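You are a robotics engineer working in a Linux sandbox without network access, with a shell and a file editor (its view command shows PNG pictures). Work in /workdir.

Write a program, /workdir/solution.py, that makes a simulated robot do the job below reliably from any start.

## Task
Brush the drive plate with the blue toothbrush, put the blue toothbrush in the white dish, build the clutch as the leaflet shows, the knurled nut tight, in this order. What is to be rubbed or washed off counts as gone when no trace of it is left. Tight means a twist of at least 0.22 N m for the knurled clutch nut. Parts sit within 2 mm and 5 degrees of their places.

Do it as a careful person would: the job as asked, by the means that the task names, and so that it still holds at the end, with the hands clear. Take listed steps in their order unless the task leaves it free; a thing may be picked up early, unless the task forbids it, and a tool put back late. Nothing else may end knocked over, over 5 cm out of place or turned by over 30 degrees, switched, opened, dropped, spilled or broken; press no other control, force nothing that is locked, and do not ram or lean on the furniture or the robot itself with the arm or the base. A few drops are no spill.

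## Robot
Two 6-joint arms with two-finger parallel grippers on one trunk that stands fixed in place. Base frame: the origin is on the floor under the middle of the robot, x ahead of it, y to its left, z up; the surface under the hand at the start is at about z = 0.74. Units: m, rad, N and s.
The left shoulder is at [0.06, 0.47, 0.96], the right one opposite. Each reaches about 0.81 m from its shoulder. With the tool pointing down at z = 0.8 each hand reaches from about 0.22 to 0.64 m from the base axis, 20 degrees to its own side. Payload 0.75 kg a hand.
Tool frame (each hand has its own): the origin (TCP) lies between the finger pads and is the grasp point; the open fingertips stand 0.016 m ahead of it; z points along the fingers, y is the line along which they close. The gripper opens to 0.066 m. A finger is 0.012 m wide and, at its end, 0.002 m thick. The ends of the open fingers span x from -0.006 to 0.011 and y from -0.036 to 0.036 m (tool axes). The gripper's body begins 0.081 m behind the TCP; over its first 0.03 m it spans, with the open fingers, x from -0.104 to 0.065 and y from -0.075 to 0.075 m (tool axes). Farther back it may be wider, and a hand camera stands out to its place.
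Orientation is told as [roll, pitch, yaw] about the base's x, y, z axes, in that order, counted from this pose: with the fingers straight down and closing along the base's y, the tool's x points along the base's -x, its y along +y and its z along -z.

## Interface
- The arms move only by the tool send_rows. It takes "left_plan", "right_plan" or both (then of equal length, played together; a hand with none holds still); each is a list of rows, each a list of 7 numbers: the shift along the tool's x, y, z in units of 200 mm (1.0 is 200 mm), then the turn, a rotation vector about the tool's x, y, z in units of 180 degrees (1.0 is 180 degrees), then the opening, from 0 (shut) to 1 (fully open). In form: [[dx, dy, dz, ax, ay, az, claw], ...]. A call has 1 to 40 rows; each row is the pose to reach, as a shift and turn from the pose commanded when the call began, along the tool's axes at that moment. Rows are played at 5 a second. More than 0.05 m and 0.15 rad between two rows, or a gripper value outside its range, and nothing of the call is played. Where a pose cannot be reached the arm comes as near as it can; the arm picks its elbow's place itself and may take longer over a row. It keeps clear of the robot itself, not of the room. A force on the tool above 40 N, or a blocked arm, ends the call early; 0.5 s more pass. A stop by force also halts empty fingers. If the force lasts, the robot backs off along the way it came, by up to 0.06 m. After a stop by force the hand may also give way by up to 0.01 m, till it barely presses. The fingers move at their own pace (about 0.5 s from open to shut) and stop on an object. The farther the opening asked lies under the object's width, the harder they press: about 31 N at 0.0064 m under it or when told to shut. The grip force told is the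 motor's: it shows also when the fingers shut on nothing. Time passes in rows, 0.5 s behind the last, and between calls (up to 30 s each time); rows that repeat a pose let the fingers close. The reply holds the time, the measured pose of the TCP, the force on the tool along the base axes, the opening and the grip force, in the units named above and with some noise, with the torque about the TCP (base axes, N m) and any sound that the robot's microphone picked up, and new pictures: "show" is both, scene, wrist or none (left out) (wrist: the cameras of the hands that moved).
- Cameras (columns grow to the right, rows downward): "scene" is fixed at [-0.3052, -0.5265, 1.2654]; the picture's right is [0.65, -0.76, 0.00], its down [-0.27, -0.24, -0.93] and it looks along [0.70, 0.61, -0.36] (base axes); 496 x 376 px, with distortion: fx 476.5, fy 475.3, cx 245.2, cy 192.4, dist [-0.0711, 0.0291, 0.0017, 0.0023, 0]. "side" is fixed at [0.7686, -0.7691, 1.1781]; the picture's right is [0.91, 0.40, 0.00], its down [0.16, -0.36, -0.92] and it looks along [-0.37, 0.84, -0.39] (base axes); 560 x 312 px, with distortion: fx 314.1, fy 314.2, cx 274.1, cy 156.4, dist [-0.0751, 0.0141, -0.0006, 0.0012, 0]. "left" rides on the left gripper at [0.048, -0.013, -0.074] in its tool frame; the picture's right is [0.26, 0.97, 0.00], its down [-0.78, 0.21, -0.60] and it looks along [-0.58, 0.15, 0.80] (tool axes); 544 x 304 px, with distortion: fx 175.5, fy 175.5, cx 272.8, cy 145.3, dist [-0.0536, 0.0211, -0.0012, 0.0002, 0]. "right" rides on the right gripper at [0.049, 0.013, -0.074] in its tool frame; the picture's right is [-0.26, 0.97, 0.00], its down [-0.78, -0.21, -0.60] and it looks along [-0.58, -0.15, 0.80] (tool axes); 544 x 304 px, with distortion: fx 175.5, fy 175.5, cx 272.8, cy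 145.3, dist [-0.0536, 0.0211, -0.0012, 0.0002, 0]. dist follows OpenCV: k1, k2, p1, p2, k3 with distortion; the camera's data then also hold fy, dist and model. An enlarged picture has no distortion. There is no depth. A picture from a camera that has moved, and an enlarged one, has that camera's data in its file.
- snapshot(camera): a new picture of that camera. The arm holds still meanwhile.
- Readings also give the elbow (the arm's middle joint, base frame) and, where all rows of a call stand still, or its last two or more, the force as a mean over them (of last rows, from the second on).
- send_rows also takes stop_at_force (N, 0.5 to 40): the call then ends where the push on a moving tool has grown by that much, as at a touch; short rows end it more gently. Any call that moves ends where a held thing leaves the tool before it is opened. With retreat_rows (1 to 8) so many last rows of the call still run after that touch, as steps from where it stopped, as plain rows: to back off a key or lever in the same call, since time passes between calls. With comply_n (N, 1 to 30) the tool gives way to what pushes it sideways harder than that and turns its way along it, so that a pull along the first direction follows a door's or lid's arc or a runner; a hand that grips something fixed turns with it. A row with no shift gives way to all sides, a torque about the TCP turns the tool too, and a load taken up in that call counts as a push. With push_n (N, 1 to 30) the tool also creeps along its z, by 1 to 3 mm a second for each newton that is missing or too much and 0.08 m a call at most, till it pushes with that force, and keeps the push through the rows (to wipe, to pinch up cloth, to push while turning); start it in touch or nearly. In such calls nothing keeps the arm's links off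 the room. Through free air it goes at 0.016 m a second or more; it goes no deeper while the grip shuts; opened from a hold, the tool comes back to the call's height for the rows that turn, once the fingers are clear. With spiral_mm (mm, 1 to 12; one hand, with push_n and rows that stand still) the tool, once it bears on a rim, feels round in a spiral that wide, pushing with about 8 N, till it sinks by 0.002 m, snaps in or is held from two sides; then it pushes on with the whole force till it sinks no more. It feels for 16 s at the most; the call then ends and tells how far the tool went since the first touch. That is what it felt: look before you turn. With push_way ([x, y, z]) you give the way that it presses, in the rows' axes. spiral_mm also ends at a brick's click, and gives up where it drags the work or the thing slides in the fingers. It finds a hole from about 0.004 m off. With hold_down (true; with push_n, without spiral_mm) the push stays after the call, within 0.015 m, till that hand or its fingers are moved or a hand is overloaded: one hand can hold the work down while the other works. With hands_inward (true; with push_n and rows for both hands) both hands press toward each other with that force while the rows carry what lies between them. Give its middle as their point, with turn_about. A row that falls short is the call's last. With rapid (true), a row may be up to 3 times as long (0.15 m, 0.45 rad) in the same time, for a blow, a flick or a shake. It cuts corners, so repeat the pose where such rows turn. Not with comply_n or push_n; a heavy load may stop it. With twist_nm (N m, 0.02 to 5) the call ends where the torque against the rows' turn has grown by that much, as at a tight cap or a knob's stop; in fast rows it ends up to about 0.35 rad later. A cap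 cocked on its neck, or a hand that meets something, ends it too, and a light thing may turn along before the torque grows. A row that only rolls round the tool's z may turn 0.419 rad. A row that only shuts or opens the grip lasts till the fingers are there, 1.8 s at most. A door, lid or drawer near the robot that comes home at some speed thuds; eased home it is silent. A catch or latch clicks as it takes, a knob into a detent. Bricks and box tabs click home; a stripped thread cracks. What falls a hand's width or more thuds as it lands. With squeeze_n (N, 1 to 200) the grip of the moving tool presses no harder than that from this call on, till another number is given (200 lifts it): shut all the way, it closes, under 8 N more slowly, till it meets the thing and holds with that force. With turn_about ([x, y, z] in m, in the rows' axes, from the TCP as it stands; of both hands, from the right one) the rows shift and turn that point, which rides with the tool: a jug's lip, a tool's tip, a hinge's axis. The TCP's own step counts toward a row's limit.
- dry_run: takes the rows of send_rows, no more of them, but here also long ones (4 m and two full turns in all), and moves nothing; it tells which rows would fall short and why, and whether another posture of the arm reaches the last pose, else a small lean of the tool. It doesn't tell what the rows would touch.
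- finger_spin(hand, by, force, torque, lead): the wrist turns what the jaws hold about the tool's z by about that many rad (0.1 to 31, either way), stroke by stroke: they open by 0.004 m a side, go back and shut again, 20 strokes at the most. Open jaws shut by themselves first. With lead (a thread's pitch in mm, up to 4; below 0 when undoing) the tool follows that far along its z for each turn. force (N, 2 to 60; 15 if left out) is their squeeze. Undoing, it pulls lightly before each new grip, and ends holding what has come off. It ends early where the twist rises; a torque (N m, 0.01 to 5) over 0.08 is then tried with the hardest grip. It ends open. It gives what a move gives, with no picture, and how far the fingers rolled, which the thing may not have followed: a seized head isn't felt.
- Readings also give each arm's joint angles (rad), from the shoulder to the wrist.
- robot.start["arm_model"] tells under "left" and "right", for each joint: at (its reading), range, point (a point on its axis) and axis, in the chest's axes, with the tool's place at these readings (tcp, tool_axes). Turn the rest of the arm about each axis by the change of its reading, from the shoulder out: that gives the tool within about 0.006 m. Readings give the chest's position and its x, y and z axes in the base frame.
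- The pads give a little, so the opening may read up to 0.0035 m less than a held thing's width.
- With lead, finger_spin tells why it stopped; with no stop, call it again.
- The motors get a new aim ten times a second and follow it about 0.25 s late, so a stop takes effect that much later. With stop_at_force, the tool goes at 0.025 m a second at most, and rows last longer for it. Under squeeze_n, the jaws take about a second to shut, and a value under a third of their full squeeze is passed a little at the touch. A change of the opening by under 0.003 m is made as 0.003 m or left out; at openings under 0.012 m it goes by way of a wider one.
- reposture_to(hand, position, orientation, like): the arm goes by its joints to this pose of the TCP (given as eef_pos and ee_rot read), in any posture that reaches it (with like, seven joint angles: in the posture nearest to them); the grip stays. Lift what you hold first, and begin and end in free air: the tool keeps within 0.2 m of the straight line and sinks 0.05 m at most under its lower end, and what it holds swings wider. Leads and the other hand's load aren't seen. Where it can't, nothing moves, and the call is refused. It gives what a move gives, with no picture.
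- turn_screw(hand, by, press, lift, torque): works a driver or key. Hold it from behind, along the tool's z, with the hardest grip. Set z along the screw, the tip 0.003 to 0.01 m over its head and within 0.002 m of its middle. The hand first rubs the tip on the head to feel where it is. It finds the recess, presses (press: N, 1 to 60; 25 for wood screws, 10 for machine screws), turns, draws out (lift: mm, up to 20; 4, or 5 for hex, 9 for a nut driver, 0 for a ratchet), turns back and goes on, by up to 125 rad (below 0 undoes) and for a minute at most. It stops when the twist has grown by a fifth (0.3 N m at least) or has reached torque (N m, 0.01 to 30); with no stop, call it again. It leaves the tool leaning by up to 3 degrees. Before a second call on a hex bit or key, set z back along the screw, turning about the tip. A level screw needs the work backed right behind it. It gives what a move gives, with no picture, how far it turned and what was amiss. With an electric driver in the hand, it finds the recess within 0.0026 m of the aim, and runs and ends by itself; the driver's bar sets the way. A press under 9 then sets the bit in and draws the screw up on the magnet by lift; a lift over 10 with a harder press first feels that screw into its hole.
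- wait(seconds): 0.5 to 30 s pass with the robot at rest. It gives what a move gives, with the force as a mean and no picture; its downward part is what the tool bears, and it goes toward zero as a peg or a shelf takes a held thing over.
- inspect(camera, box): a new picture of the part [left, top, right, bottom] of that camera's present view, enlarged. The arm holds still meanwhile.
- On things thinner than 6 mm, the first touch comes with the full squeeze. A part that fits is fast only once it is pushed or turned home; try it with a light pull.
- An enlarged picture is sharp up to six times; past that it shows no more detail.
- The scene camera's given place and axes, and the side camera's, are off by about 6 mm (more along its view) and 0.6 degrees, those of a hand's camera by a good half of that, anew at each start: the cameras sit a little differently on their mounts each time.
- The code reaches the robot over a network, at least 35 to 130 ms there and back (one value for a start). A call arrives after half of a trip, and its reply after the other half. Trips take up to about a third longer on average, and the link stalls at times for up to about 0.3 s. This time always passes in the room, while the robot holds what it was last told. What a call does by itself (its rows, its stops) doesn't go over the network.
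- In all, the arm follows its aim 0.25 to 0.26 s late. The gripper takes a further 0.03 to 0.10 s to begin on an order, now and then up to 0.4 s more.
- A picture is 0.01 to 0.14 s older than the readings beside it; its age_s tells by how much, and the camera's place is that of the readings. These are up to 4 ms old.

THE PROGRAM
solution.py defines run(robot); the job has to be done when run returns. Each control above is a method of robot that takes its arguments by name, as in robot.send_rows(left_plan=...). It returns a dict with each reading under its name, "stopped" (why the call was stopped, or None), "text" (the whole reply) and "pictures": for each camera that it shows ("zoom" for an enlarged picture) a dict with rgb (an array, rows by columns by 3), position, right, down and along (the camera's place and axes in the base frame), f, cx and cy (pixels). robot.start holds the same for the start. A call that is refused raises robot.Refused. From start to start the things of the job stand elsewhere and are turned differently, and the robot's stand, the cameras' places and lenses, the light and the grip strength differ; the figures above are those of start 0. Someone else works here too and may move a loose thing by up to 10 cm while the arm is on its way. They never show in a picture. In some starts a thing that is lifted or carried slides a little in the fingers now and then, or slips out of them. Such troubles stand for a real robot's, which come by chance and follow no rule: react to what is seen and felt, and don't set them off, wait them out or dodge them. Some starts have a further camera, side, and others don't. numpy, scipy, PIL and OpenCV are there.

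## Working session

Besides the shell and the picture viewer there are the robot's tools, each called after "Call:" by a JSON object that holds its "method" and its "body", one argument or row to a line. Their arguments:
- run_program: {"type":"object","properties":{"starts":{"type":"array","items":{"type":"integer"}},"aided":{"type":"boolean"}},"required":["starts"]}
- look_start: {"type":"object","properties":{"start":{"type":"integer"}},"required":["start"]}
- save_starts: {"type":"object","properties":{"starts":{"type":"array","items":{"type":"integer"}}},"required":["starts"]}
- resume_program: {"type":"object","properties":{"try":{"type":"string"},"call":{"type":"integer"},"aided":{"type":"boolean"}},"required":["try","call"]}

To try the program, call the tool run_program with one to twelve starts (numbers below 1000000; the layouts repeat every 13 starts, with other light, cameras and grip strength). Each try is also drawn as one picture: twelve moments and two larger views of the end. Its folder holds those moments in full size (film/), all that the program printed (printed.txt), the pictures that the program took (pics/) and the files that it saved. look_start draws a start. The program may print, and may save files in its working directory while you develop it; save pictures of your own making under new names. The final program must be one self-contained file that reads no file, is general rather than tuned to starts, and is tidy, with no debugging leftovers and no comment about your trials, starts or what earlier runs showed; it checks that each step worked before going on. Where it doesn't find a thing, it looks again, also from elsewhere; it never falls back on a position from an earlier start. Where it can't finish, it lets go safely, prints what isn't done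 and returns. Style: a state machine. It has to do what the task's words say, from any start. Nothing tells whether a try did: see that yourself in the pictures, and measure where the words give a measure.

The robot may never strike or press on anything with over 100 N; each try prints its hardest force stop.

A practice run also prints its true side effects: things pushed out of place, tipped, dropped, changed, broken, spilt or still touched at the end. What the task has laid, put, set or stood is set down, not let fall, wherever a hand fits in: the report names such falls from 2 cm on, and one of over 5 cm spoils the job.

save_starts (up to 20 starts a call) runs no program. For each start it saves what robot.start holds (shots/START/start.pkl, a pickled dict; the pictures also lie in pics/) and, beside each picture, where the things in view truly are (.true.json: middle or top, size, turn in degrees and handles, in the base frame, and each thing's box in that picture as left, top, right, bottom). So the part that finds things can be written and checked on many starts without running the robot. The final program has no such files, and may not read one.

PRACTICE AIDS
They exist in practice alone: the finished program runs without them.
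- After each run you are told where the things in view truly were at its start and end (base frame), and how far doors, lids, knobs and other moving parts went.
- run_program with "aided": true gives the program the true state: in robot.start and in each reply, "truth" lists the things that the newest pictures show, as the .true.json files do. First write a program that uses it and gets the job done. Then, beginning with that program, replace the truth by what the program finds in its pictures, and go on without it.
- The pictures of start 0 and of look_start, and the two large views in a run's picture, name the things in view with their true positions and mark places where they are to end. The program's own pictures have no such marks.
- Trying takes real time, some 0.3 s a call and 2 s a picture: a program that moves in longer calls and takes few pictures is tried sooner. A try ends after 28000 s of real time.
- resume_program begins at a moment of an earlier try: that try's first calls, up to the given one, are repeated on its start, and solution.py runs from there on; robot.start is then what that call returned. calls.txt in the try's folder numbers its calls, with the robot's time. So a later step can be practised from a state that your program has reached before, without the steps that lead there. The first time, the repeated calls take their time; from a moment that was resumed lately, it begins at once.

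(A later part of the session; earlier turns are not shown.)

```bash
cd /workdir && cat src/m_job.py exp/dev2.py exp/e7.py
```

```text
# ----------------------------------------------------------------------------- the job

HUB_TOP, SHAFT_TOP, STUD_TOP = 55 * MM, 88.5 * MM, 102.5 * MM
# The parts in the leaflet's order, with the heights of their undersides on the jig.
STEPS = ([(FRICTION, 45.8 * MM), (STEEL, 49.8 * MM), (FRICTION, 51.8 * MM), (PLATE, 52.4 * MM)]
         + [(SPRING, 55.4 * MM)] * 7 + [(COVER, 77.6 * MM), (NUT, 90.0 * MM)])


class Job:
    """The state machine. Each state is a method that returns the next one."""

    def __init__(self, robot):
        self.robot, self.world = robot, World()
        self.planner = Planner(self.world)
        self.left, self.right = (self.hand(name) for name in ("left", "right"))
        self.step = 0

    def hand(self, name):
        return Hand(self.robot, name, self.world)

    # -- finding

    def approach(self, hand, thing):
        """Look at a thing from close by."""
        distance = 0.12 + 0.8 * min(thing.kind.radius, 0.1)
        if not hand.view(thing.middle, distance):
            return False
        if hand.sight(thing, 8 * MM, 8 * DEG):
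            if thing.rest:
                thing.rest.T = flat(*thing.T[:2, 3], TABLE, yaw_of(thing.rest.T))
            return True
        return False

    def align(self, by_left, by_right):
        """Make both arms agree on a point that they have seen; the turns that this takes."""
        hands = self.left, self.right
        ways = [np.cross(UP, by_left - hand.chain.shoulder)[:2] * sign for hand, sign in zip(hands, (1, -1))]
        angles = np.linalg.solve(np.column_stack(ways), (by_right - by_left)[:2])
        return [hand.calibration.swing(angle) for hand, angle in zip(hands, angles)]

    # -- moving a part on the table

    def plan_shift(self, hand, thing, user, onward):
        """The grip and the place with which a hand best puts a part ready for its user.
        onward(part) tells the cost of the work that is to follow."""
        best = None, None, np.inf
        for spot in self.world.free_spots(thing, [hand.chain.shoulder, user.chain.shoulder]):
            for yaws in HEADINGS[::2, None] if thing.kind is PLATE else [HEADINGS]:
                self.world.things.remove(thing)
                later = onward(Thing(thing.kind, flat(*spot, yaws[0])))
                self.world.things.append(thing)
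                if later < best[2]:
                    grip, place, cost = self.planner.best(hand, thing, [flat(*(spot + UP * MM), yaw) for yaw in yaws])
                    if later + cost < best[2]:
                        best = grip, shifted(place, -UP * MM), later + cost
        return best

    def set_down(self, hand, place):
        """Stand the held part on the table and let go of it."""
        thing = hand.held
        hand.travel(shifted(place, UP * 15 * MM) @ hand.grasp)
        hand.check_hold(1.5)
        low = max(0.0, -move(hand.grasp, finger_points(hand.width))[:, 2].min())
        hand.need(hand.poise(shifted(place, UP * (low + 5 * MM)) @ hand.grasp, within=1.5 * MM))
        hand.need(hand.stroke(shifted(place, UP * (low - 0.7 * MM)) @ hand.grasp, 8 * MM))
        hand.note("set", hand.held_miss(place))
        hand.release(hand.width + 8 * MM, 40 * MM)
        thing.T, thing.level = flat(*thing.T[:2, 3], TABLE, yaw_of(thing.T)), TABLE

    # -- brushing

    def brush_grip(self, brush, plate):
        """The grip on the brush with which the hand best reaches all over the plate."""
        hand, centre = self.right, plate.T[:3, 3]
        home = hand.bearing(centre)
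        poses = [flat(*(centre + polar(53 * MM, home + angle, 6 * MM)), home) @ SCRUBBING for angle in spokes(4)]

        def cost(grip):
            return (self.planner.cost(hand, brush.T @ grip.T, grip.opening, 30 * MM, [brush, brush.rest])
                    + sum(min(hand.strain(T @ grip.T), 50) for T in poses) + abs(tilt_of(grip.T) - 10 * DEG))

        return min(grips_for(brush), key=cost)

    def lanes(self, plate, first):
        """Strokes that cover the plate, as the poses of the bristles' tip at their ends, from the
        plate's middle. They run to and from the shoulder, as the arm is too soft in any other way."""
        hand, frame = self.right, self.face(plate)
        held = move(SCRUBBING, np.r_[move(hand.grasp, finger_points(hand.width)), BRUSH.points])
        held = held[held[:, 2] < 32 * MM]
        keep_off = np.where(held[:, 2] < 4 * MM, 23 * MM, 19.5 * MM)
        xs, lanes = np.arange(-60, 61, 4) * MM, []
        for y in np.arange(first, 58 * MM, 8 * MM):
            toes = np.c_[xs, np.full_like(xs, y)]
            wanted = np.hypot(xs, y) < 58 * MM
            runs = []
            for aside in np.array([0, 25, -25, 50, -50, 75, -75, 100, -100]) * DEG:
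                points = toes[:, None] + move(flat(0, 0, 0, aside), held)[:, :2]
                free = wanted & np.all(np.linalg.norm(points, axis=2) > keep_off, 1)
                for k in np.flatnonzero(free):
                    free[k] = hand.strain(frame @ flat(xs[k], y, 0, aside) @ SCRUBBING @ hand.grasp) < 8
                labels, count = label(free)
                runs += [(aside, labels == k + 1) for k in range(count)]
            while runs:
                gains = [np.sum(wanted & run) * (1 - 0.25 * abs(aside)) for aside, run in runs]
                aside, run = runs.pop(int(np.argmax(gains)))
                if np.sum(wanted & run) < 3:
                    continue
                ends = [flat(x, y, 0, aside) for x in xs[run][[0, -1]]]
                if all(self.world.clearance(move(frame @ T @ SCRUBBING @ hand.grasp, hand.bulk()) + UP * 4 * MM,
                                            [plate]) > 7 * MM for T in ends):
                    lanes.append(ends)
                    wanted &= ~run
        return sorted(lanes, key=lambda ends: (round(yaw_of(ends[0]), 2), ends[0][1, 3]))

    def face(self, plate):
        """The middle of the plate's face, turned to look away from the right shoulder."""
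        return flat(*move(plate.T, UP * 6.15 * MM), self.right.bearing(plate.T[:3, 3]))

    # -- building

    def places(self, kind, height):
        """The poses in which a part may be put on the jig."""
        jig = self.world.one(JIG).T
        if kind in WALL_GRIPS:
            count = round(2 * np.pi / kind.shape.period)
            return [jig @ flat(0, 0, HUB_TOP + 2 * MM, yaw) for yaw in spokes(count, KEY)]
        if kind is PLATE:
            return [jig @ flat(0, 0, height, KEY)]
        if kind is SPRING:
            holes = move(self.world.one(PLATE).T, HOLES)
            standing = [spring.T[:3, 3] for spring in self.world.all(SPRING) if spring.fitted]
            return [flat(*hole, yaw) for hole in holes for yaw in HEADINGS
                    if all(length(hole - other) > 10 * MM for other in standing)]
        return [jig @ flat(0, 0, height, yaw) for yaw in HEADINGS]

    def above(self, kind, height):
        """How high over its place a part has to be to clear the stud."""
        return 18 * MM if kind is SPRING else STUD_TOP + 8 * MM - (HUB_TOP if kind in WALL_GRIPS else height)

    def line_up(self, base, place, rim):
        """Hold the part just over the rim that it has to pass, and see both from there.
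        `place` gives the part's pose at a height, from the pose of its base."""
        hand = self.left
        for loose in (1.0,):
            hand.need(hand.poise(place(rim + 4 * MM) @ hand.grasp, inv(hand.grasp)[:3, 3]))
            hand.check_hold(loose)
            hand.sight(base, 0.7 * MM, 0.4 * DEG)
        hand.need(hand.poise(place(rim + 4 * MM) @ hand.grasp, inv(hand.grasp)[:3, 3]))

    def fit_disc(self, place, height):
        """The inner finger stops on the hub, so the disc goes on with its far side low and drops the rest."""
        hand, jig = self.left, self.world.one(JIG)
        yaw = yaw_of(inv(jig.T) @ place)

        def dipped(lift):
            tips = move(hand.grasp, finger_points(hand.width)[:16])
            near = unit(np.r_[tips.mean(0)[:2], 0])
            inner = (tips @ near).min()
            top = HUB_TOP + max(0.0, 0.6 * MM - tips[:, 2].min())
            dip = np.clip((top - height - 0.8 * MM) / (inner + 50 * MM), 0, 5 * DEG)
            tilted = pose(UP * (top - dip * inner + lift), rot(np.cross(near, UP) * dip))
            return jig.T @ flat(0, 0, 0, yaw) @ tilted

        hand.need(hand.slide(dipped(18 * MM) @ hand.grasp, 8 * MM))
        self.line_up(jig, dipped, 4 * MM)
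        bias = np.zeros(3)
        for attempt in range(8):
            hand.need(hand.stroke(shifted(dipped(-0.5 * MM), bias) @ hand.grasp, 10 * MM))
            miss = hand.held_miss(dipped(0))
            hand.note("disc", miss, yaw_of(inv(dipped(0)) @ hand.tool @ inv(hand.grasp)), dipped(0))
            if length(miss[:2]) < (0.5 + 0.05 * attempt) * MM and miss[2] < (1.2 + 0.1 * attempt) * MM:
                break
            bias[:2] -= 0.5 * miss[:2]
        hand.release(hand.width + 6 * MM, STUD_TOP - HUB_TOP + 10 * MM)
        return jig.T @ flat(0, 0, height, yaw)

    def fit_plate(self, place, height):
        hand, jig = self.left, self.world.one(JIG)

        def at(z):
            return jig.T @ flat(0, 0, z, KEY)

        self.line_up(jig, at, STUD_TOP)
        if not (hand.enter(at(STUD_TOP), 6 * MM, 2 * MM) and hand.enter(at(SHAFT_TOP), 6 * MM, 1.2 * MM)):
            raise Mishap("the drive plate does not go onto the shaft")
        if hand.settle(at(height)) > 2.5 * MM:
            raise Mishap("the drive plate does not go home")
        hand.release(hand.width + 10 * MM, 40 * MM)
        return at(height)

    def fit_spring(self, place, height):
        hand, plate = self.left, self.world.one(PLATE)
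        hole = inv(plate.T) @ place

        def at(z):
            return flat(*move(plate.T, hole[:3, 3] * [1, 1, 0] + UP * z), yaw_of(place))

        self.line_up(plate, at, 6 * MM)
        if not hand.enter(at(5.8 * MM), 4.5 * MM, 0.9 * MM):
            raise Mishap("the spring does not go into its hole")
        hand.settle(at(1.5 * MM))
        hand.release(hand.width + 8 * MM, 40 * MM)
        return at(0)

    def fit_cover(self, place, height):
        hand, jig, plate = self.left, self.world.one(JIG), self.world.one(PLATE)

        def at(z):
            return flat(*move(jig.T, UP * z), yaw_of(place))

        rim = plate.T[2, 3] - jig.T[2, 3] + PLATE.height
        hand.need(hand.slide(at(rim + 12 * MM) @ hand.grasp, 6 * MM))
        self.line_up(jig, at, rim)
        if not hand.enter(at(rim), 5 * MM, 1.2 * MM):
            raise Mishap("the spring cover does not go over the hub")
        if hand.settle(at(height)) > 2.5 * MM:
            raise Mishap("the spring cover does not go home")
        hand.release(hand.width + 10 * MM, 35 * MM)
        return at(height)

    def turning_range(self, grasp, yaw):
        """The yaws between which the hand can turn the nut."""
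        hand, jig = self.left, self.world.one(JIG).T

        def free(angle):
            T = flat(*move(jig, UP * 91 * MM), angle) @ grasp
            return (self.planner.cost(hand, T, 46 * MM, 8 * MM, self.world.all(NUT)) < 6
                    and abs(wrap(np.arctan2(-T[0, 1], T[1, 1]) - hand.bearing(jig[:3, 3]))) < 2.4)

        ends = []
        for way in (5 * DEG, -5 * DEG):
            angle = yaw
            while free(angle + way) and abs(angle - yaw) < 2 * np.pi:
                angle += way
            ends.append(angle)
        return ends

import re, pickle, time, builtins, traceback
np.set_printoptions(precision=2,suppress=True,linewidth=170)
_out=open('out.txt','w')
def print(*a,**k): builtins.print(*a,**k,file=_out,flush=True)
JIGS={0:(.52,.22),1:(.62,.07),2:(.47,.17),3:(.57,.12),4:(.47,.17),5:(.52,.22),6:(.47,.12),7:(.52,.12),8:(.52,.12),9:(.52,.12),10:(.47,.12),11:(.52,.17),12:(.52,.22)}
PLATES={0:376,1:462,2:371,3:454,4:346,5:409,6:339,7:358,8:406,9:402,10:337,11:414,12:358}
NAMES={FRICTION:'friction disc',STEEL:'steel disc',PLATE:'drive plate',COVER:'spring cover',NUT:'knurled clutch nut',SPRING:'clutch spring',BRUSH:'blue toothbrush',BRUSH_REST:'brush rest',DISH:'brush dish'}
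def truth(reply,name):
    t=reply.get('truth',[]); t=t if isinstance(t,list) else t['things']
    return [x for x in t if x['name']==name]
def layout_of(robot):
    p=truth(robot.start,'drive plate')[0]; k=[k for k in PLATES if abs(PLATES[k]-p['centre'][0]*1e3)<1.1]
    return k[0] if len(k)==1 else (7 if p['centre'][1]<0 else 12)
def mm(T): return np.r_[T[:3,3]*1e3,rotvec(T)/DEG]
def true_pose(kind,t):
    c=t.get('centre',t.get('top')); z=TABLE if kind in(BRUSH,DISH,BRUSH_REST) else t['foot_top_z'][0]
    return flat(c[0],c[1],z,t['yaw']*DEG+(np.pi/2 if kind is DISH else 0))
LOG=[]; MOVES=[]
class DevHand(Hand):
    gauge=np.zeros(3)
    def read(self,reply):
        super().read(reply)
        odd=[l for l in reply.get('text','').split('\n') if l and not re.fullmatch(r'stops so far: \d+, the hardest at \d+ N',l) and not l.startswith(('time','left_','right_','chest','left joints','right joints'))]
        if odd and reply is not self.robot.start: print('   TEXT',' | '.join(odd)[:300])
    def send(s,route,learn=None,**o):
        lag=s.lag.copy(); ok=super().send(route,learn,**o); MOVES.append(dict(hand=s.name,route=np.array(route),q=s.q,side=s.side.copy(),lag=lag,learn=learn,ok=ok,held=s.held and s.held.kind.name,force=s.force,aim=s.aim,t=s.reply['time'])); return ok
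    def keep(s,tag,v,items=(),**more):
        im=v.rgb[:,:,::-1].copy()
        for sh,T,col in items:
            _,px,_,w,_=v.outline(sh,T)
            for u in px[w>0][::2]: cv2.circle(im,tuple(np.round(u*16).astype(int)),10,col,-1,cv2.LINE_AA,4)
        cv2.imwrite('d%03d_%s.png'%(len(LOG),tag.replace(' ','')),im)
        LOG.append(dict(tag=tag,hand=s.name,rgb=v.rgb,f=v.f,c=v.centre,told=v.told,q=v.q,width=s.width,M=s.mount,cam=s.camera(v),Ts=[i[1] for i in items],**more))
    def note(s,what,*a):
        if what in('sight','hold'):
            v,kind,fit,T=a; s.keep(what+'_'+kind.name,v,[(kind.shape,fit.T,(0,255,255))],prior=T)
            print('  %d %s %s %.2f %.2f %d'%(len(LOG)-1,what,kind.name,fit.score,fit.share,fit.count),mm(inv(T)@s.camera(v)@fit.T),'w%.1f'%(s.width*1e3) if what=='hold' else '')
        elif what=='disc': print('  disc',a[0]*1e3,'yaw %.1f dip %.1f'%(a[1]/DEG,tilt_of(a[2])/DEG),s.force)
        else: print('  '+what,*[np.array(x)*1e3 for x in a],s.force,'w%.1f'%(s.width*1e3))
    def now(s,name,cam=None): return truth(s.robot.snapshot(camera=cam or s.name),name)
def desc(arm,T): return 't%2.0f h%4.0f s%.3f'%(tilt_of(T)/DEG,wrap(np.arctan2(-T[0,1],T[1,1])-arm.bearing(T[:3,3]))/DEG,arm.chain.stretch(inv(arm.base)@T))

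class Dev(Job):
    pitch=2*DEG
    def hand(s,name): return DevHand(s.robot,name,s.world)
    def tell(s,hand,kind,near=None):
        c=np.array(JIGS[s.lay]); ts=hand.now(NAMES[kind])
        if near is not None: ts=[t for t in ts if length(np.array(t['centre'][:2])+hand.gauge[:2]-near[:2])<.012]
        print('  TRUTH',kind.name,[(np.round((np.array(t['centre'])-[*c,TABLE])*1e3).astype(int).tolist(),t['yaw'],t['tilt']) for t in ts if length(np.array(t['centre'][:2])-c)<.07])
    def survey(s):
        w=s.world; s.lay=layout_of(s.robot); w.things.append(Thing(JIG,flat(*JIGS[s.lay],TABLE))); L,R=s.left,s.right
        for k,n in NAMES.items():
            for t in truth(s.robot.start,n):
                T=true_pose(k,t); th=Thing(k,T,TABLE+REST*(k in WALL_GRIPS)); w.things.append(th)
                if k in WALL_GRIPS: th.rest=Thing(DISC_REST,flat(*T[:2,3],TABLE,yaw_of(T))); w.things.append(th.rest)
        R.claw=L.claw=1; R.park()
        for h,pts in((L,[(x,y) for y in(.56,.27,-.02) for x in((.33,.5,.67) if y!=.27 else (.67,.5,.33))]),(R,[(x,y) for y in(-.33,-.04) for x in((.33,.5,.67) if y<-.1 else (.67,.5,.33))])):
            for p in pts:
                p=np.r_[p,TABLE]
                if not h.view(p,.34,wrap(-h.bearing(p))*.8,.15): print('no view',p); continue
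                if p[0]==.33 and abs(p[1])>.3: h.learn_mount()
                v=h.picture(p[None]+[[.11,.2,0],[.11,-.2,0],[-.11,.17,0],[-.11,-.17,0]]); h.keep('survey',v)
            base=w.one(JIG if h is L else PLATE)
            if h is R: s.refind(R,base)
            T0=base.T.copy(); print('calibrated',h.calibrate(base,.23 if h is L else .17)); h.gauge=base.spot.T[:3,3]-T0[:3,3]; h.gauge[2]=0; print('gauge',h.gauge*1e3,h.reply['time']); h.park()
        P,J=w.one(PLATE),w.one(JIG); pr=P.spot.T[:3,3]; P.spot=None; P.T=shifted(P.T,L.gauge-R.gauge); s.approach(L,P); tl,tr=s.align(P.spot.T[:3,3],pr); J.T=tl@J.T; P.T=tl@P.T; P.spot=None
        print('aligned',mm(tl)[5],mm(tr)[5],'jig',mm(J.T),'plate',mm(P.T),[t['centre'] for t in L.now('drive plate')]); L.gauge=R.gauge=np.r_[J.T[:2,3]-JIGS[s.lay],0]; L.park()
        for th in w.things:
            if th not in(P,J): th.T=shifted(th.T,L.gauge)
    def refind(s,hand,th):
        ts=[t for t in hand.now(NAMES[th.kind]) if length(np.array(t.get('centre',t.get('top'))[:2])-JIGS[s.lay])>.07]
        if not ts: return
        T=min((shifted(true_pose(th.kind,t),hand.gauge) for t in ts),key=lambda T:length(T[:2,3]-th.T[:2,3])); d=length(T[:2,3]-th.T[:2,3])
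        if d>.015 or abs(wrap(yaw_of(T)-yaw_of(th.T),th.kind.shape.period or 1e-9))>.15: print('  MOVED',th.kind.name,mm(th.T),mm(T)); th.T=T; th.spot=None; return True
    def approach(s,hand,th):
        for _ in range(3):
            if super().approach(hand,th): return True
            s.refind(hand,th)
        raise Mishap('not seen')
    def watch(s,tag):
        L=s.left; P=s.world.one(PLATE); s.right.travel(s.wait_pose)
        if not hasattr(s,'watch_pose'): s.watch_pose=L.view_pose(P.T[:3,3]-s.right.gauge+L.gauge,.19,0,.1)
        L.travel(s.watch_pose); L.stroke(s.watch_pose,.009,True); t=L.now('drive plate')[0]; th=Thing(PLATE,shifted(true_pose(PLATE,t),L.gauge),None); print(' watch',tag,t['centre'],t['yaw'],L.reply['time'])
        w=s.world.things; w.remove(P); L.sight(th,4*MM,2*DEG); w.append(P); LOG[-1]['tag']='watch'; L.park()
        T=shifted(true_pose(PLATE,t),s.right.gauge)
        if length(T[:2,3]-P.T[:2,3])>.003: P.T=flat(*T[:2,3],P.T[2,3],yaw_of(T))
    def brushing(s):
        R,w=s.right,s.world; B=w.one(BRUSH); P=w.one(PLATE); s.approach(R,w.one(DISH)); s.approach(R,B); R.sight(w.one(BRUSH_REST),3*MM,2*DEG)
        grip=s.brush_grip(B,P); print('brush grip',desc(R,B.T@grip.T)); R.take(B,grip); print(R.now('blue toothbrush'))
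        s.wait_pose=pose((.33,-.42,.86),leaning(.2,.43)); s.watch('before'); s.watch('before')
        for n in range(4):
            arcs=s.scrub_arcs(P,R.grasp); print('pass',n,[len(a) for a in arcs],R.reply['time'])
            for arc in arcs:
                R.travel(shifted(arc[0],UP*.012)) if arc is arcs[0] else R.slide(shifted(arc[0],UP*.008),8*MM,learn=.05)
                if arc is arcs[0]:
                    R.poise(shifted(arc[0],UP*.005))
                    if n==0:
                        for z in(2,0,-2,-4,-6):
                            R.slide(shifted(arc[0],UP*z*MM),2*MM); print('  probe',z,R.miss(arc[0])*1e3,R.force)
                        R.check_hold(1); R.slide(shifted(arc[0],UP*.008),4*MM)
                d=(2.5 if s.lay==7 else 1.5)*MM; R.slide(shifted(arc[0],-UP*d),3*MM); m0=R.miss(arc[0])*1e3
                way=[R.joints_for(shifted(T,-UP*d)) for T in arc]
                if s.lay==7 or n<2: R.send(way); m1=R.miss(arc[-1])*1e3; f1=R.force; R.send(way[::-1])
                else: R.send(way+way[::-1],push_n=2,push_way=list(-UP@R.aim[:3,:3])); m1=f1=0
                print('  arc',m0,m1,f1,R.miss(arc[0])*1e3,R.force,'w%.1f'%(R.width*1e3)); R.slide(shifted(arc[0],UP*.008),5*MM)
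            R.slide(shifted(R.tool,UP*.03),8*MM); R.check_hold(1); print([(t['centre'],t['yaw'],t['tilt']) for t in R.now('blue toothbrush')],mm(R.tool@inv(R.grasp))); s.watch('after')
        D=w.one(DISH); s.refind(R,D); yaw=yaw_of(D.T); yaw=wrap(yaw,np.pi); T=flat(*D.T[:2,3],TABLE+.001,yaw)@pose(BRUSH_TOE,rot([0,0*DEG,0]))@pose(-BRUSH_TOE)
        print('put',desc(R,T@R.grasp)); R.travel(shifted(T,UP*.025)@R.grasp); R.stroke(T@R.grasp,.012); print(R.held_miss(T)*1e3,R.force,R.now('blue toothbrush')); R.release(.03,.05); print(R.now('blue toothbrush'))
        R.claw=1; R.view(D.T[:3,3],.24); R.keep('indish',R.picture(D.points,.01)); R.park(); P.T=shifted(P.T,s.left.gauge-R.gauge); P.spot=None
    def relay(s,th,places,rise):
        R,L,w=s.right,s.left,s.world; L.park(); th.spot=None; s.approach(R,th)
        g,p,c=s.plan_shift(R,th,L,lambda t:s.planner.best(L,t,places,rise)[2]); print('relay',desc(R,th.T@g.T),desc(R,p@g.T),c,g.flush,mm(p))
        R.take(th,g); s.set_down(R,p); R.park()
    def nut(s,place,height):
        L,jig=s.left,s.world.one(JIG); hi,lo=s.turning_range(L.grasp,yaw_of(place)); print('range',hi/DEG,lo/DEG)
        def at(z,a=hi): return flat(*move(jig.T,UP*z),a)
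        L.slide(at(.112)@L.grasp,10*MM,learn=.3); s.line_up(jig,at,STUD_TOP); print('entered',L.enter(at(STUD_TOP),5*MM,1*MM)); L.slide(at(.096)@L.grasp,2*MM); print('  down',L.held_miss(at(0))*1e3,L.force); s.tell(L,NUT)
        G=L.grasp; tw=.12; stops=0
        def say(t): print('  '+t,L.held_miss(at(0))*1e3,'yaw %.0f'%(wrap(yaw_of(L.tool@inv(G))-hi,2*np.pi)/DEG),L.force,L.torque,'w%.1f'%(L.width*1e3),L.reply['time'])
        for n in range(40):
            z=np.clip(L.held_miss(at(0))[2],.0905,.098); step=.13 if stops==0 else .03
            A=np.arange(hi,lo if stops==0 else max(lo,hi-1.),-step)[1:]; ok=L.send([L.joints_for(at(z-.0008-.0002*(hi-a),a)@G) for a in A],twist_nm=tw); say('turn %d %g %s'%(n,tw,ok))
            if n%2==0 or not ok: s.tell(L,NUT)
            if not ok:
                r=s.robot.wait(seconds=.6); print('   mean',r['left_torque'],r['left_wrist_force']); stops+=1
                if stops>4: break
                tw=(.12,.2,.3,.4,.5)[stops]
            elif stops and n>25: break
            z=np.clip(L.held_miss(at(0))[2],.0905,.098); a1=hi-(hi-yaw_of(L.tool@inv(G)))%(2*np.pi)
            if a1<lo-.3: a1=hi
            L.grip(.046,3); L.send([L.joints_for(at(z+.0005,a)@G) for a in np.linspace(a1,hi+.03,2+int(abs(hi-a1)/.35))[1:]]+[L.joints_for(at(z)@G)]*2,rapid=True); L.grip(0,4); say('regrip')
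        L.release(.05,.04); return at(height)
    def build(s):
        L,w=s.left,s.world
        for kind,height in STEPS:
            loose=[t for t in w.all(kind) if not t.fitted]
            if not loose: continue
            th=max(loose,key=lambda t:length(t.T[:3,3]-L.chain.shoulder)); print('==',kind.name,L.reply['time'])
            if s.planner.best(L,th,s.places(kind,height),s.above(kind,height))[0] is None: s.relay(th,s.places(kind,height),s.above(kind,height))
            for attempt in range(3):
                try:
                    s.approach(L,th); g,p,c=s.planner.best(L,th,s.places(kind,height),s.above(kind,height)); print(' plan',desc(L,th.T@g.T),'|',desc(L,p@g.T),'%.1f w%.0f'%(c,g.width*1e3),g.flush); L.take(th,g); break
                except Mishap as e: print('MISHAP',e)
            else: return
            L.travel(shifted(p,UP*s.above(kind,height))@L.grasp); L.check_hold(2)
            fit={FRICTION:s.fit_disc,STEEL:s.fit_disc,PLATE:s.fit_plate,SPRING:s.fit_spring,COVER:s.fit_cover,NUT:s.nut}[kind]
            T=fit(p,height); th.T=T; th.fitted=True; L.claw=1; L.view(th.middle,.12+.8*kind.radius,0,.1); v=L.picture(th.points,.01)
            f=locate(v,kind.shape,inv(L.camera(v))@T,scatter(np.array([1,1,2.5])*MM,np.array([2,2,3])*DEG),L.hiders(v,th)); L.note('sight',v,kind,f,T); s.tell(L,kind,T[:3,3])
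            if kind is PLATE: L.sight(th,1*MM,1*DEG)
        for k in(SPRING,COVER,NUT): s.tell(L,k)
        L.park()
def run(robot):
    j=Dev(robot)
    try:
        j.survey()
        if j.lay in(7,10): j.brushing()
        if j.lay!=10: j.build()
    except Exception: print(traceback.format_exc())
    finally: pickle.dump(dict(log=LOG,moves=MOVES,errors={a.name:a.errors for a in(j.left,j.right)},gauge={a.name:a.gauge for a in(j.left,j.right)},start=robot.start),open('log.pkl','wb'))
```

```bash
cd /workdir && cat exp/e9.py mock.py mk.py s2.py s3.py
```

```text
class Dev(Job):
    pitch=2*DEG
    def hand(s,name): return DevHand(s.robot,name,s.world)
    def tell(s,hand,kind,near=None):
        c=np.array(JIGS[s.lay]); ts=hand.now(NAMES[kind])
        if near is not None: ts=[t for t in ts if length(np.array(t['centre'][:2])+hand.gauge[:2]-near[:2])<.012]
        print('  TRUTH',kind.name,[(np.round((np.array(t['centre'])-[*c,TABLE])*1e3).astype(int).tolist(),t['yaw'],t['tilt']) for t in ts if length(np.array(t['centre'][:2])-c)<.07])
    def survey(s):
        w=s.world; s.lay=layout_of(s.robot); w.things.append(Thing(JIG,flat(*JIGS[s.lay],TABLE))); L,R=s.left,s.right
        for k,n in NAMES.items():
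            for t in truth(s.robot.start,n):
                T=true_pose(k,t); th=Thing(k,T,TABLE+REST*(k in WALL_GRIPS)); w.things.append(th)
                if k in WALL_GRIPS: th.rest=Thing(DISC_REST,flat(*T[:2,3],TABLE,yaw_of(T))); w.things.append(th.rest)
        R.claw=L.claw=1; R.park()
        for h,pts in((L,[(x,y) for y in(.56,.27,-.02) for x in((.33,.5,.67) if y!=.27 else (.67,.5,.33))]),(R,[(x,y) for y in(-.33,-.04) for x in((.33,.5,.67) if y<-.1 else (.67,.5,.33))])):
            for p in pts[:1]:
                p=np.r_[p,TABLE]
                if not h.view(p,.34,wrap(-h.bearing(p))*.8,.15): print('no view',p); continue
                if p[0]==.33 and abs(p[1])>.3: h.learn_mount()
                v=h.picture(p[None]+[[.11,.2,0],[.11,-.2,0],[-.11,.17,0],[-.11,-.17,0]]); h.keep('survey',v)
            base=w.one(JIG if h is L else PLATE)
            if h is R: s.refind(R,base)
            T0=base.T.copy(); print('calibrated',h.calibrate(base,.23 if h is L else .17)); h.gauge=base.spot.T[:3,3]-T0[:3,3]; h.gauge[2]=0; print('gauge',h.gauge*1e3,h.reply['time']); h.park()
        P,J=w.one(PLATE),w.one(JIG); pr=P.spot.T[:3,3]; P.spot=None; P.T=shifted(P.T,L.gauge-R.gauge); s.approach(L,P); tl,tr=s.align(P.spot.T[:3,3],pr); J.T=tl@J.T; P.T=tl@P.T; P.spot=None
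        print('aligned',mm(tl)[5],mm(tr)[5],'jig',mm(J.T),'plate',mm(P.T),[t['centre'] for t in L.now('drive plate')]); L.gauge=R.gauge=np.r_[J.T[:2,3]-JIGS[s.lay],0]; L.park()
        for th in w.things:
            if th not in(P,J): th.T=shifted(th.T,L.gauge)
    def refind(s,hand,th):
        ts=[t for t in hand.now(NAMES[th.kind]) if length(np.array(t.get('centre',t.get('top'))[:2])-JIGS[s.lay])>.07]
        if not ts: return
        T=min((shifted(true_pose(th.kind,t),hand.gauge) for t in ts),key=lambda T:length(T[:2,3]-th.T[:2,3])); d=length(T[:2,3]-th.T[:2,3])
        if d>.015 or abs(wrap(yaw_of(T)-yaw_of(th.T),th.kind.shape.period or 1e-9))>.15: print('  MOVED',th.kind.name,mm(th.T),mm(T)); th.T=T; th.spot=None; return True
    def approach(s,hand,th):
        for _ in range(3):
            if super().approach(hand,th): return True
            s.refind(hand,th)
        raise Mishap('not seen')
    def watch(s,tag):
        L=s.left; P=s.world.one(PLATE); s.right.travel(s.wait_pose)
        if not hasattr(s,'watch_pose'): s.watch_pose=L.view_pose(P.T[:3,3]-s.right.gauge+L.gauge,.19,0,.1)
        L.travel(s.watch_pose); L.stroke(s.watch_pose,.009,True); t=L.now('drive plate')[0]; th=Thing(PLATE,shifted(true_pose(PLATE,t),L.gauge),None); print(' watch',tag,t['centre'],t['yaw'],L.reply['time'])
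        w=s.world.things; w.remove(P); L.sight(th,4*MM,2*DEG); w.append(P); LOG[-1]['tag']='watch'; L.park()
        T=shifted(true_pose(PLATE,t),s.right.gauge)
        if length(T[:2,3]-P.T[:2,3])>.003: P.T=flat(*T[:2,3],P.T[2,3],yaw_of(T))
    def see(s):
        R,P=s.right,s.world.one(PLATE); R.slide(shifted(R.tool,UP*.04),8*MM); R.check_hold(1.5); R.view(P.middle,.2,0,.1); P.spot=None; lv=P.level; P.level=None
        if not R.sight(P,6*MM,8*DEG): s.refind(R,P); R.sight(P,4*MM,4*DEG)
        P.level=lv; LOG[-1]['tag']='watch'; t=R.now('drive plate'); print(' SEE',t and (t[0]['centre'],t[0]['yaw']),R.reply['time'])
    def rub(s,x,y,amp,aside,want,radial=False):
        R,P=s.right,s.world.one(PLATE); F=s.face(P); A=F@flat(x*MM,y*MM,0,aside*DEG)@SCRUBBING@R.grasp; toe=move(inv(R.grasp),BRUSH_TOE)
        print('rub',x,y,amp,aside,'plate angle %.0f'%(wrap(np.arctan2(y,x)+yaw_of(F)-yaw_of(P.T))/DEG),desc(R,A),R.strain(A))
        if R.strain(A)==np.inf: return
        R.travel(shifted(A,UP*.014)); R.poise(shifted(A,UP*.004),toe,1*MM); z=.004; reach=length((move(A,toe)-R.chain.shoulder)[:2]); e=np.eye(6)[0]*amp*MM/reach; good=0; out=[]
        for n in range(30):
            if n==0 or lag<4: z-=.0008
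            if z<-.012: break
            q=R.joints_for(shifted(A,UP*z)); ee=e*(.4 if radial else 1)
            way=[q+ee*t for t in(0,.5,1,1,.5,0,-.5,-1,-1,-.5,0,.5,1,1)]
            R.send(way); lag=(R.goal[0]-R.q[0])*reach*1e3; out.append('%.1f:%.1f/%.1f'%(z*1e3,move(inv(F)@R.tool,toe)[2]*1e3,lag)); good+=lag>=4
            if good>=(1 if radial else want): break
        print('   ',' '.join(out))
        if radial:
            for n in range(want):
                d=F[:3,0]*amp*MM; R.send([R.joints_for(shifted(A,UP*z+d*t)) for t in(0,.5,1,1,.5,0,-.5,-1,-1,-.5,0,.5,1,1)]); print('    radial',move(inv(F)@R.tool,toe)*1e3,R.force)
        s.see()
    def brushing(s):
        R,w=s.right,s.world; B=w.one(BRUSH); P=w.one(PLATE); s.approach(R,w.one(DISH)); s.approach(R,B); R.sight(w.one(BRUSH_REST),3*MM,2*DEG)
        hx,wd,aside,tilt={7:(33,6.2,0,10),10:(33,6.2,60,10),0:(0,11,0,25),2:(60,12,0,25)}[s.lay]
        grip=Grip(pinch(np.array([hx,0,18.5])*MM,0,tilt*DEG,11*MM),wd*MM,10*MM); print('brush grip',desc(R,B.T@grip.T)); R.take(B,grip); s.see()
        for n in range(3): s.rub(-42,0,20,aside,2+2*n)
        s.rub(-30,28,16,-20,4); s.rub(-30,-28,16,20,4); s.rub(0,42,20,-20,4,True); s.rub(0,-42,20,20,4,True); s.rub(40,0,20,80,4); s.rub(30,28,16,-40,4); s.rub(30,-28,16,40,4)
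        D=w.one(DISH); s.refind(R,D); yaw=yaw_of(D.T); yaw=wrap(yaw,np.pi); T=flat(*D.T[:2,3],TABLE,yaw)@pose(BRUSH_TOE,rot([0,-2*DEG,0]))@pose(-BRUSH_TOE)
        print('put',desc(R,T@R.grasp)); R.travel(shifted(T,UP*.025)@R.grasp); R.stroke(T@R.grasp,.012); print(R.held_miss(T)*1e3,R.force,R.now('blue toothbrush')); R.release(.03,.05); print(R.now('blue toothbrush'))
        R.claw=1; R.view(D.T[:3,3],.24); R.keep('indish',R.picture(D.points,.01)); R.calibrate(P,.17); R.park()
    def relay(s,th,places,rise):
        R,L,w=s.right,s.left,s.world; L.park(); th.spot=None; s.approach(R,th)
        g,p,c=s.plan_shift(R,th,L,lambda t:s.planner.best(L,t,places,rise)[2]); print('relay',desc(R,th.T@g.T),desc(R,p@g.T),c,g.flush,mm(p))
        R.take(th,g); s.set_down(R,p); R.park()
    def nut(s,place,height):
        L,jig=s.left,s.world.one(JIG); hi,lo=s.turning_range(L.grasp,yaw_of(place)); print('range',hi/DEG,lo/DEG)
        def at(z,a=hi): return flat(*move(jig.T,UP*z),a)
        L.slide(at(.112)@L.grasp,10*MM,learn=.3); s.line_up(jig,at,STUD_TOP); print('entered',L.enter(at(STUD_TOP),5*MM,1*MM)); L.slide(at(.096)@L.grasp,2*MM); print('  down',L.held_miss(at(0))*1e3,L.force); s.tell(L,NUT)
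        G=L.grasp; tw=.12; stops=0
        def say(t): print('  '+t,L.held_miss(at(0))*1e3,'yaw %.0f'%(wrap(yaw_of(L.tool@inv(G))-hi,2*np.pi)/DEG),L.force,L.torque,'w%.1f'%(L.width*1e3),L.reply['time'])
        for n in range(40):
            z=np.clip(L.held_miss(at(0))[2],.0905,.098); step=.13 if stops==0 else .03
            A=np.arange(hi,lo if stops==0 else max(lo,hi-1.),-step)[1:]; ok=L.send([L.joints_for(at(z-.0008-.0002*(hi-a),a)@G) for a in A],twist_nm=tw); say('turn %d %g %s'%(n,tw,ok))
            if n%2==0 or not ok: s.tell(L,NUT)
            if not ok:
                r=s.robot.wait(seconds=.6); print('   mean',r['left_torque'],r['left_wrist_force']); stops+=1
                if stops>4: break
                tw=(.12,.2,.3,.4,.5)[stops]
            elif stops and n>25: break
            z=np.clip(L.held_miss(at(0))[2],.0905,.098); a1=hi-(hi-yaw_of(L.tool@inv(G)))%(2*np.pi)
            if a1<lo-.3: a1=hi
            L.grip(.046,3); L.send([L.joints_for(at(z+.0005,a)@G) for a in np.linspace(a1,hi+.03,2+int(abs(hi-a1)/.35))[1:]]+[L.joints_for(at(z)@G)]*2,rapid=True); L.grip(0,4); say('regrip')
        L.release(.05,.04); return at(height)
    def build(s):
        L,w=s.left,s.world
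        for kind,height in STEPS:
            loose=[t for t in w.all(kind) if not t.fitted]
            if not loose: continue
            th=max(loose,key=lambda t:length(t.T[:3,3]-L.chain.shoulder)); print('==',kind.name,L.reply['time'])
            if s.planner.best(L,th,s.places(kind,height),s.above(kind,height))[0] is None: s.relay(th,s.places(kind,height),s.above(kind,height))
            for attempt in range(3):
                try:
                    s.approach(L,th); g,p,c=s.planner.best(L,th,s.places(kind,height),s.above(kind,height)); print(' plan',desc(L,th.T@g.T),'|',desc(L,p@g.T),'%.1f w%.0f'%(c,g.width*1e3),g.flush); L.take(th,g); break
                except Mishap as e: print('MISHAP',e)
            else: return
            L.travel(shifted(p,UP*s.above(kind,height))@L.grasp); L.check_hold(2)
            fit={FRICTION:s.fit_disc,STEEL:s.fit_disc,PLATE:s.fit_plate,SPRING:s.fit_spring,COVER:s.fit_cover,NUT:s.nut}[kind]
            T=fit(p,height); th.T=T; th.fitted=True; L.claw=1; L.view(th.middle,.12+.8*kind.radius,0,.1); v=L.picture(th.points,.01)
            f=locate(v,kind.shape,inv(L.camera(v))@T,scatter(np.array([1,1,2.5])*MM,np.array([2,2,3])*DEG),L.hiders(v,th)); L.note('sight',v,kind,f,T); s.tell(L,kind,T[:3,3])
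            if kind is PLATE: L.sight(th,1*MM,1*DEG)
        for k in(SPRING,COVER,NUT): s.tell(L,k)
        L.park()
def run(robot):
    j=Dev(robot)
    try:
        j.survey()
        j.brushing()
    except Exception: print(traceback.format_exc())
    finally: pickle.dump(dict(log=LOG,moves=MOVES,errors={a.name:a.errors for a in(j.left,j.right)},gauge={a.name:a.gauge for a in(j.left,j.right)},start=robot.start),open('log.pkl','wb'))
"""kinematic stand-in (blank pictures): python3 mock.py layout"""
import sys,pickle,json,os,copy,numpy as np,cv2
from scipy.spatial.transform import Rotation as Ro
FD=np.diag([-1.,1,-1])
class Refused(Exception): pass
class Mock:
    Refused=Refused
    def __init__(s,lay):
        s.start=pickle.load(open(f'/workdir/shots/{lay}/start.pkl','rb')); th={}
        for c in s.start['pictures']:
            for t in json.load(open(f'/workdir/shots/{lay}/pics/000_{c}.true.json'))['things']: th[(t['name'],str(t.get('centre')))]=t
        s.start['truth']=list(th.values()); s.r={k:v for k,v in s.start.items() if k!='pictures'}; s.T={}; s.M={}; s.calls=0; s.pics=0
        for h in('left','right'):
            T=np.eye(4); T[:3,3]=s.r[h+'_eef_pos']; T[:3,:3]=Ro.from_euler('xyz',s.r[h+'_ee_rot']).as_matrix()@FD; s.T[h]=T
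            p=s.start['pictures'][h]; C=np.eye(4); C[:3,3]=p['position']; C[:3,:3]=np.c_[p['right'],p['down'],p['along']]; s.M[h]=np.linalg.inv(T)@C
    def reply(s,**k):
        for h,T in s.T.items(): s.r[h+'_eef_pos']=T[:3,3].copy(); s.r[h+'_ee_rot']=Ro.from_matrix(T[:3,:3]@FD).as_euler('xyz')
        s.calls+=1; s.r['time']+=.15; s.r['text']=''; s.r['stopped']=None; return dict(s.r,**k)
    def send_rows(s,left_plan=None,right_plan=None,**o):
        for h,plan in(('left',left_plan),('right',right_plan)):
            if plan is None: continue
            assert 1<=len(plan)<=40; last=np.eye(4)
            for row in plan:
                D=np.eye(4); D[:3,3]=np.array(row[:3])*.2; D[:3,:3]=Ro.from_rotvec(np.array(row[3:6])*np.pi).as_matrix(); d=np.linalg.inv(last)@D; last=D
                rv=Ro.from_matrix(d[:3,:3]).as_rotvec(); a=np.linalg.norm(rv); t=np.linalg.norm(d[:3,3]); k=3 if o.get('rapid') else 1
                if t>.05*k or not 0<=row[6]<=1 or (a>.15*k and not(a<.419 and np.linalg.norm(rv[:2])<1e-3 and t<1e-3)): raise Refused('row %.3f %s'%(t,rv))
            s.T[h]=s.T[h]@last; s.r[h+'_width']=row[6]*.066 if row[6]>0 else s.closed(h); n=len(plan)
        s.r['time']+=.2*n+.5; return s.reply()
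    def closed(s,h):
        f=sys._getframe()
        while f:
            if f.f_code.co_name=='take' and 'grip' in f.f_locals: s.w=f.f_locals['grip'].width
            f=f.f_back
        return s.w
    def wait(s,seconds): s.r['time']+=seconds; return s.reply()
    def pic(s,cam,box=None):
        p=dict(s.start['pictures'][cam]); s.pics+=1
        if cam in s.T:
            C=s.T[cam]@s.M[cam]; p.update(position=C[:3,3],right=C[:3,0],down=C[:3,1],along=C[:3,2],rgb=np.full_like(p['rgb'],90))
        if box is not None:
            z=p['rgb'].shape[1]/(box[2]-box[0]); p.update(f=p['f']*z,cx=(p['cx']-box[0])*z,cy=(p['cy']-box[1])*z)
        return p
    def snapshot(s,camera): return s.reply(pictures={camera:s.pic(camera)})
    def inspect(s,camera,box): return s.reply(pictures={'zoom':s.pic(camera,box)})
if __name__=='__main__':
    src=open('/workdir/solution.py').read(); os.makedirs('/tmp/mock',exist_ok=True); os.chdir('/tmp/mock'); G={}; exec(compile(src,'/workdir/solution.py','exec'),G)
    m=Mock(int(sys.argv[1]))
    if len(sys.argv)>2:
        def fake(view,shape,T,spread,others=()):
            f=G['Fit'](T,.9,100,np.eye(6)*1e6); f.score=.5; return f
        G['locate']=fake
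    G['run'](m); print('time',m.r['time'],'calls',m.calls,'pics',m.pics)
"""mk.py exp/x.py : solution.py = src modules + that file"""
import sys,glob
mods=sorted(glob.glob('/workdir/src/[a-z]_*.py'))
open('/workdir/solution.py','w').write(''.join(open(f).read() for f in mods+sys.argv[1:]))
from o5 import *
import time
def shots(r):
    D=pickle.load(open(f'runs/{r}/log.pkl','rb')); out=[]
    class Rb: start=D['start']
    arms={n:Arm(Rb,n) for n in('left','right')}
    for n in arms: arms[n].errors=D['errors'][n]
    for e in D['log']:
        if e['tag']=='survey': a=arms[e['hand']]; out.append((view_of(e),a.tool_at(e['q'])@a.mount))
    return D,out
if __name__=='__main__':
  ims=[]
  for r in sys.argv[1:]:
    D,S=shots(r); G=np.stack(np.meshgrid(np.arange(.15,.85,.0015),np.arange(-.55,.8,.0015),indexing='ij'),-1); tot=0; w=0; t=time.time()
    for v,c in S:
        P=move(inv(c),np.dstack([G,np.full(G.shape[:2],TABLE+.012)])); px=v.pixels(P); seen=v.open_at(px)&(P[...,2]>.05)
        im=np.log(v.sample(px,v.rgb).astype(np.float32)+6); im-=np.median(im[seen],0); ww=seen*(0.3/np.linalg.norm(P,axis=2))**4; tot=tot+im*ww[...,None]; w=w+ww
    print(time.time()-t); m=tot/(w[...,None]+1e-9); np.save(f'/tmp/chart_{r}.npy',m); ims.append((np.exp(m)*110*(w>0)[...,None])[::-1,::-1])
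  cv2.imwrite('v/a.png',np.vstack([np.hstack(ims[:2]),np.hstack(ims[2:])])[:,:,::-1].clip(0,255).astype(np.uint8))
from s2 import *
NAMES={FRICTION:'friction disc',STEEL:'steel disc',PLATE:'drive plate',COVER:'spring cover',NUT:'knurled clutch nut',SPRING:'clutch spring',BRUSH:'blue toothbrush',DISH:'brush dish',JIG:'',LEAFLET:''}
for r in sys.argv[1:]:
    D,S=shots(r); print('==',r); lo,hi=Chart(S,.004),Chart(S,.016); tr=D['start']['truth']
    for k,n in NAMES.items():
        t=time.time(); C=(lo if k in(PLATE,COVER,LEAFLET) else hi).candidates(k); P=[np.array(x.get('centre',x.get('top'))[:2]) for x in tr if x['name']==n]
        print('%-14s %.1fs'%(k.name,time.time()-t),' '.join('%.2f(%d,%d%s)'%(c[0],c[1]*1e3,c[2]*1e3,',%d'%round(c[3]/DEG) if c[3] else '')+('*%d'%(d*1e3) if P and (d:=min(length(p-c[1:3]) for p in P))<.02 else '') for c in C[:len(P)+3]))
    D['errors']={n:np.r_[np.zeros(11),e[11:]] for n,e in D['errors'].items()}
    class Rb: start=D['start']
    a=Arm(Rb,'left'); a.errors=D['errors']['left']; S0=[(v,a.tool_at(v.q)@a.mount) for v,_ in S[:9]]
    print('raw jig',np.array(Chart(S0,.01).candidates(JIG)[:3]).round(2).tolist())
```

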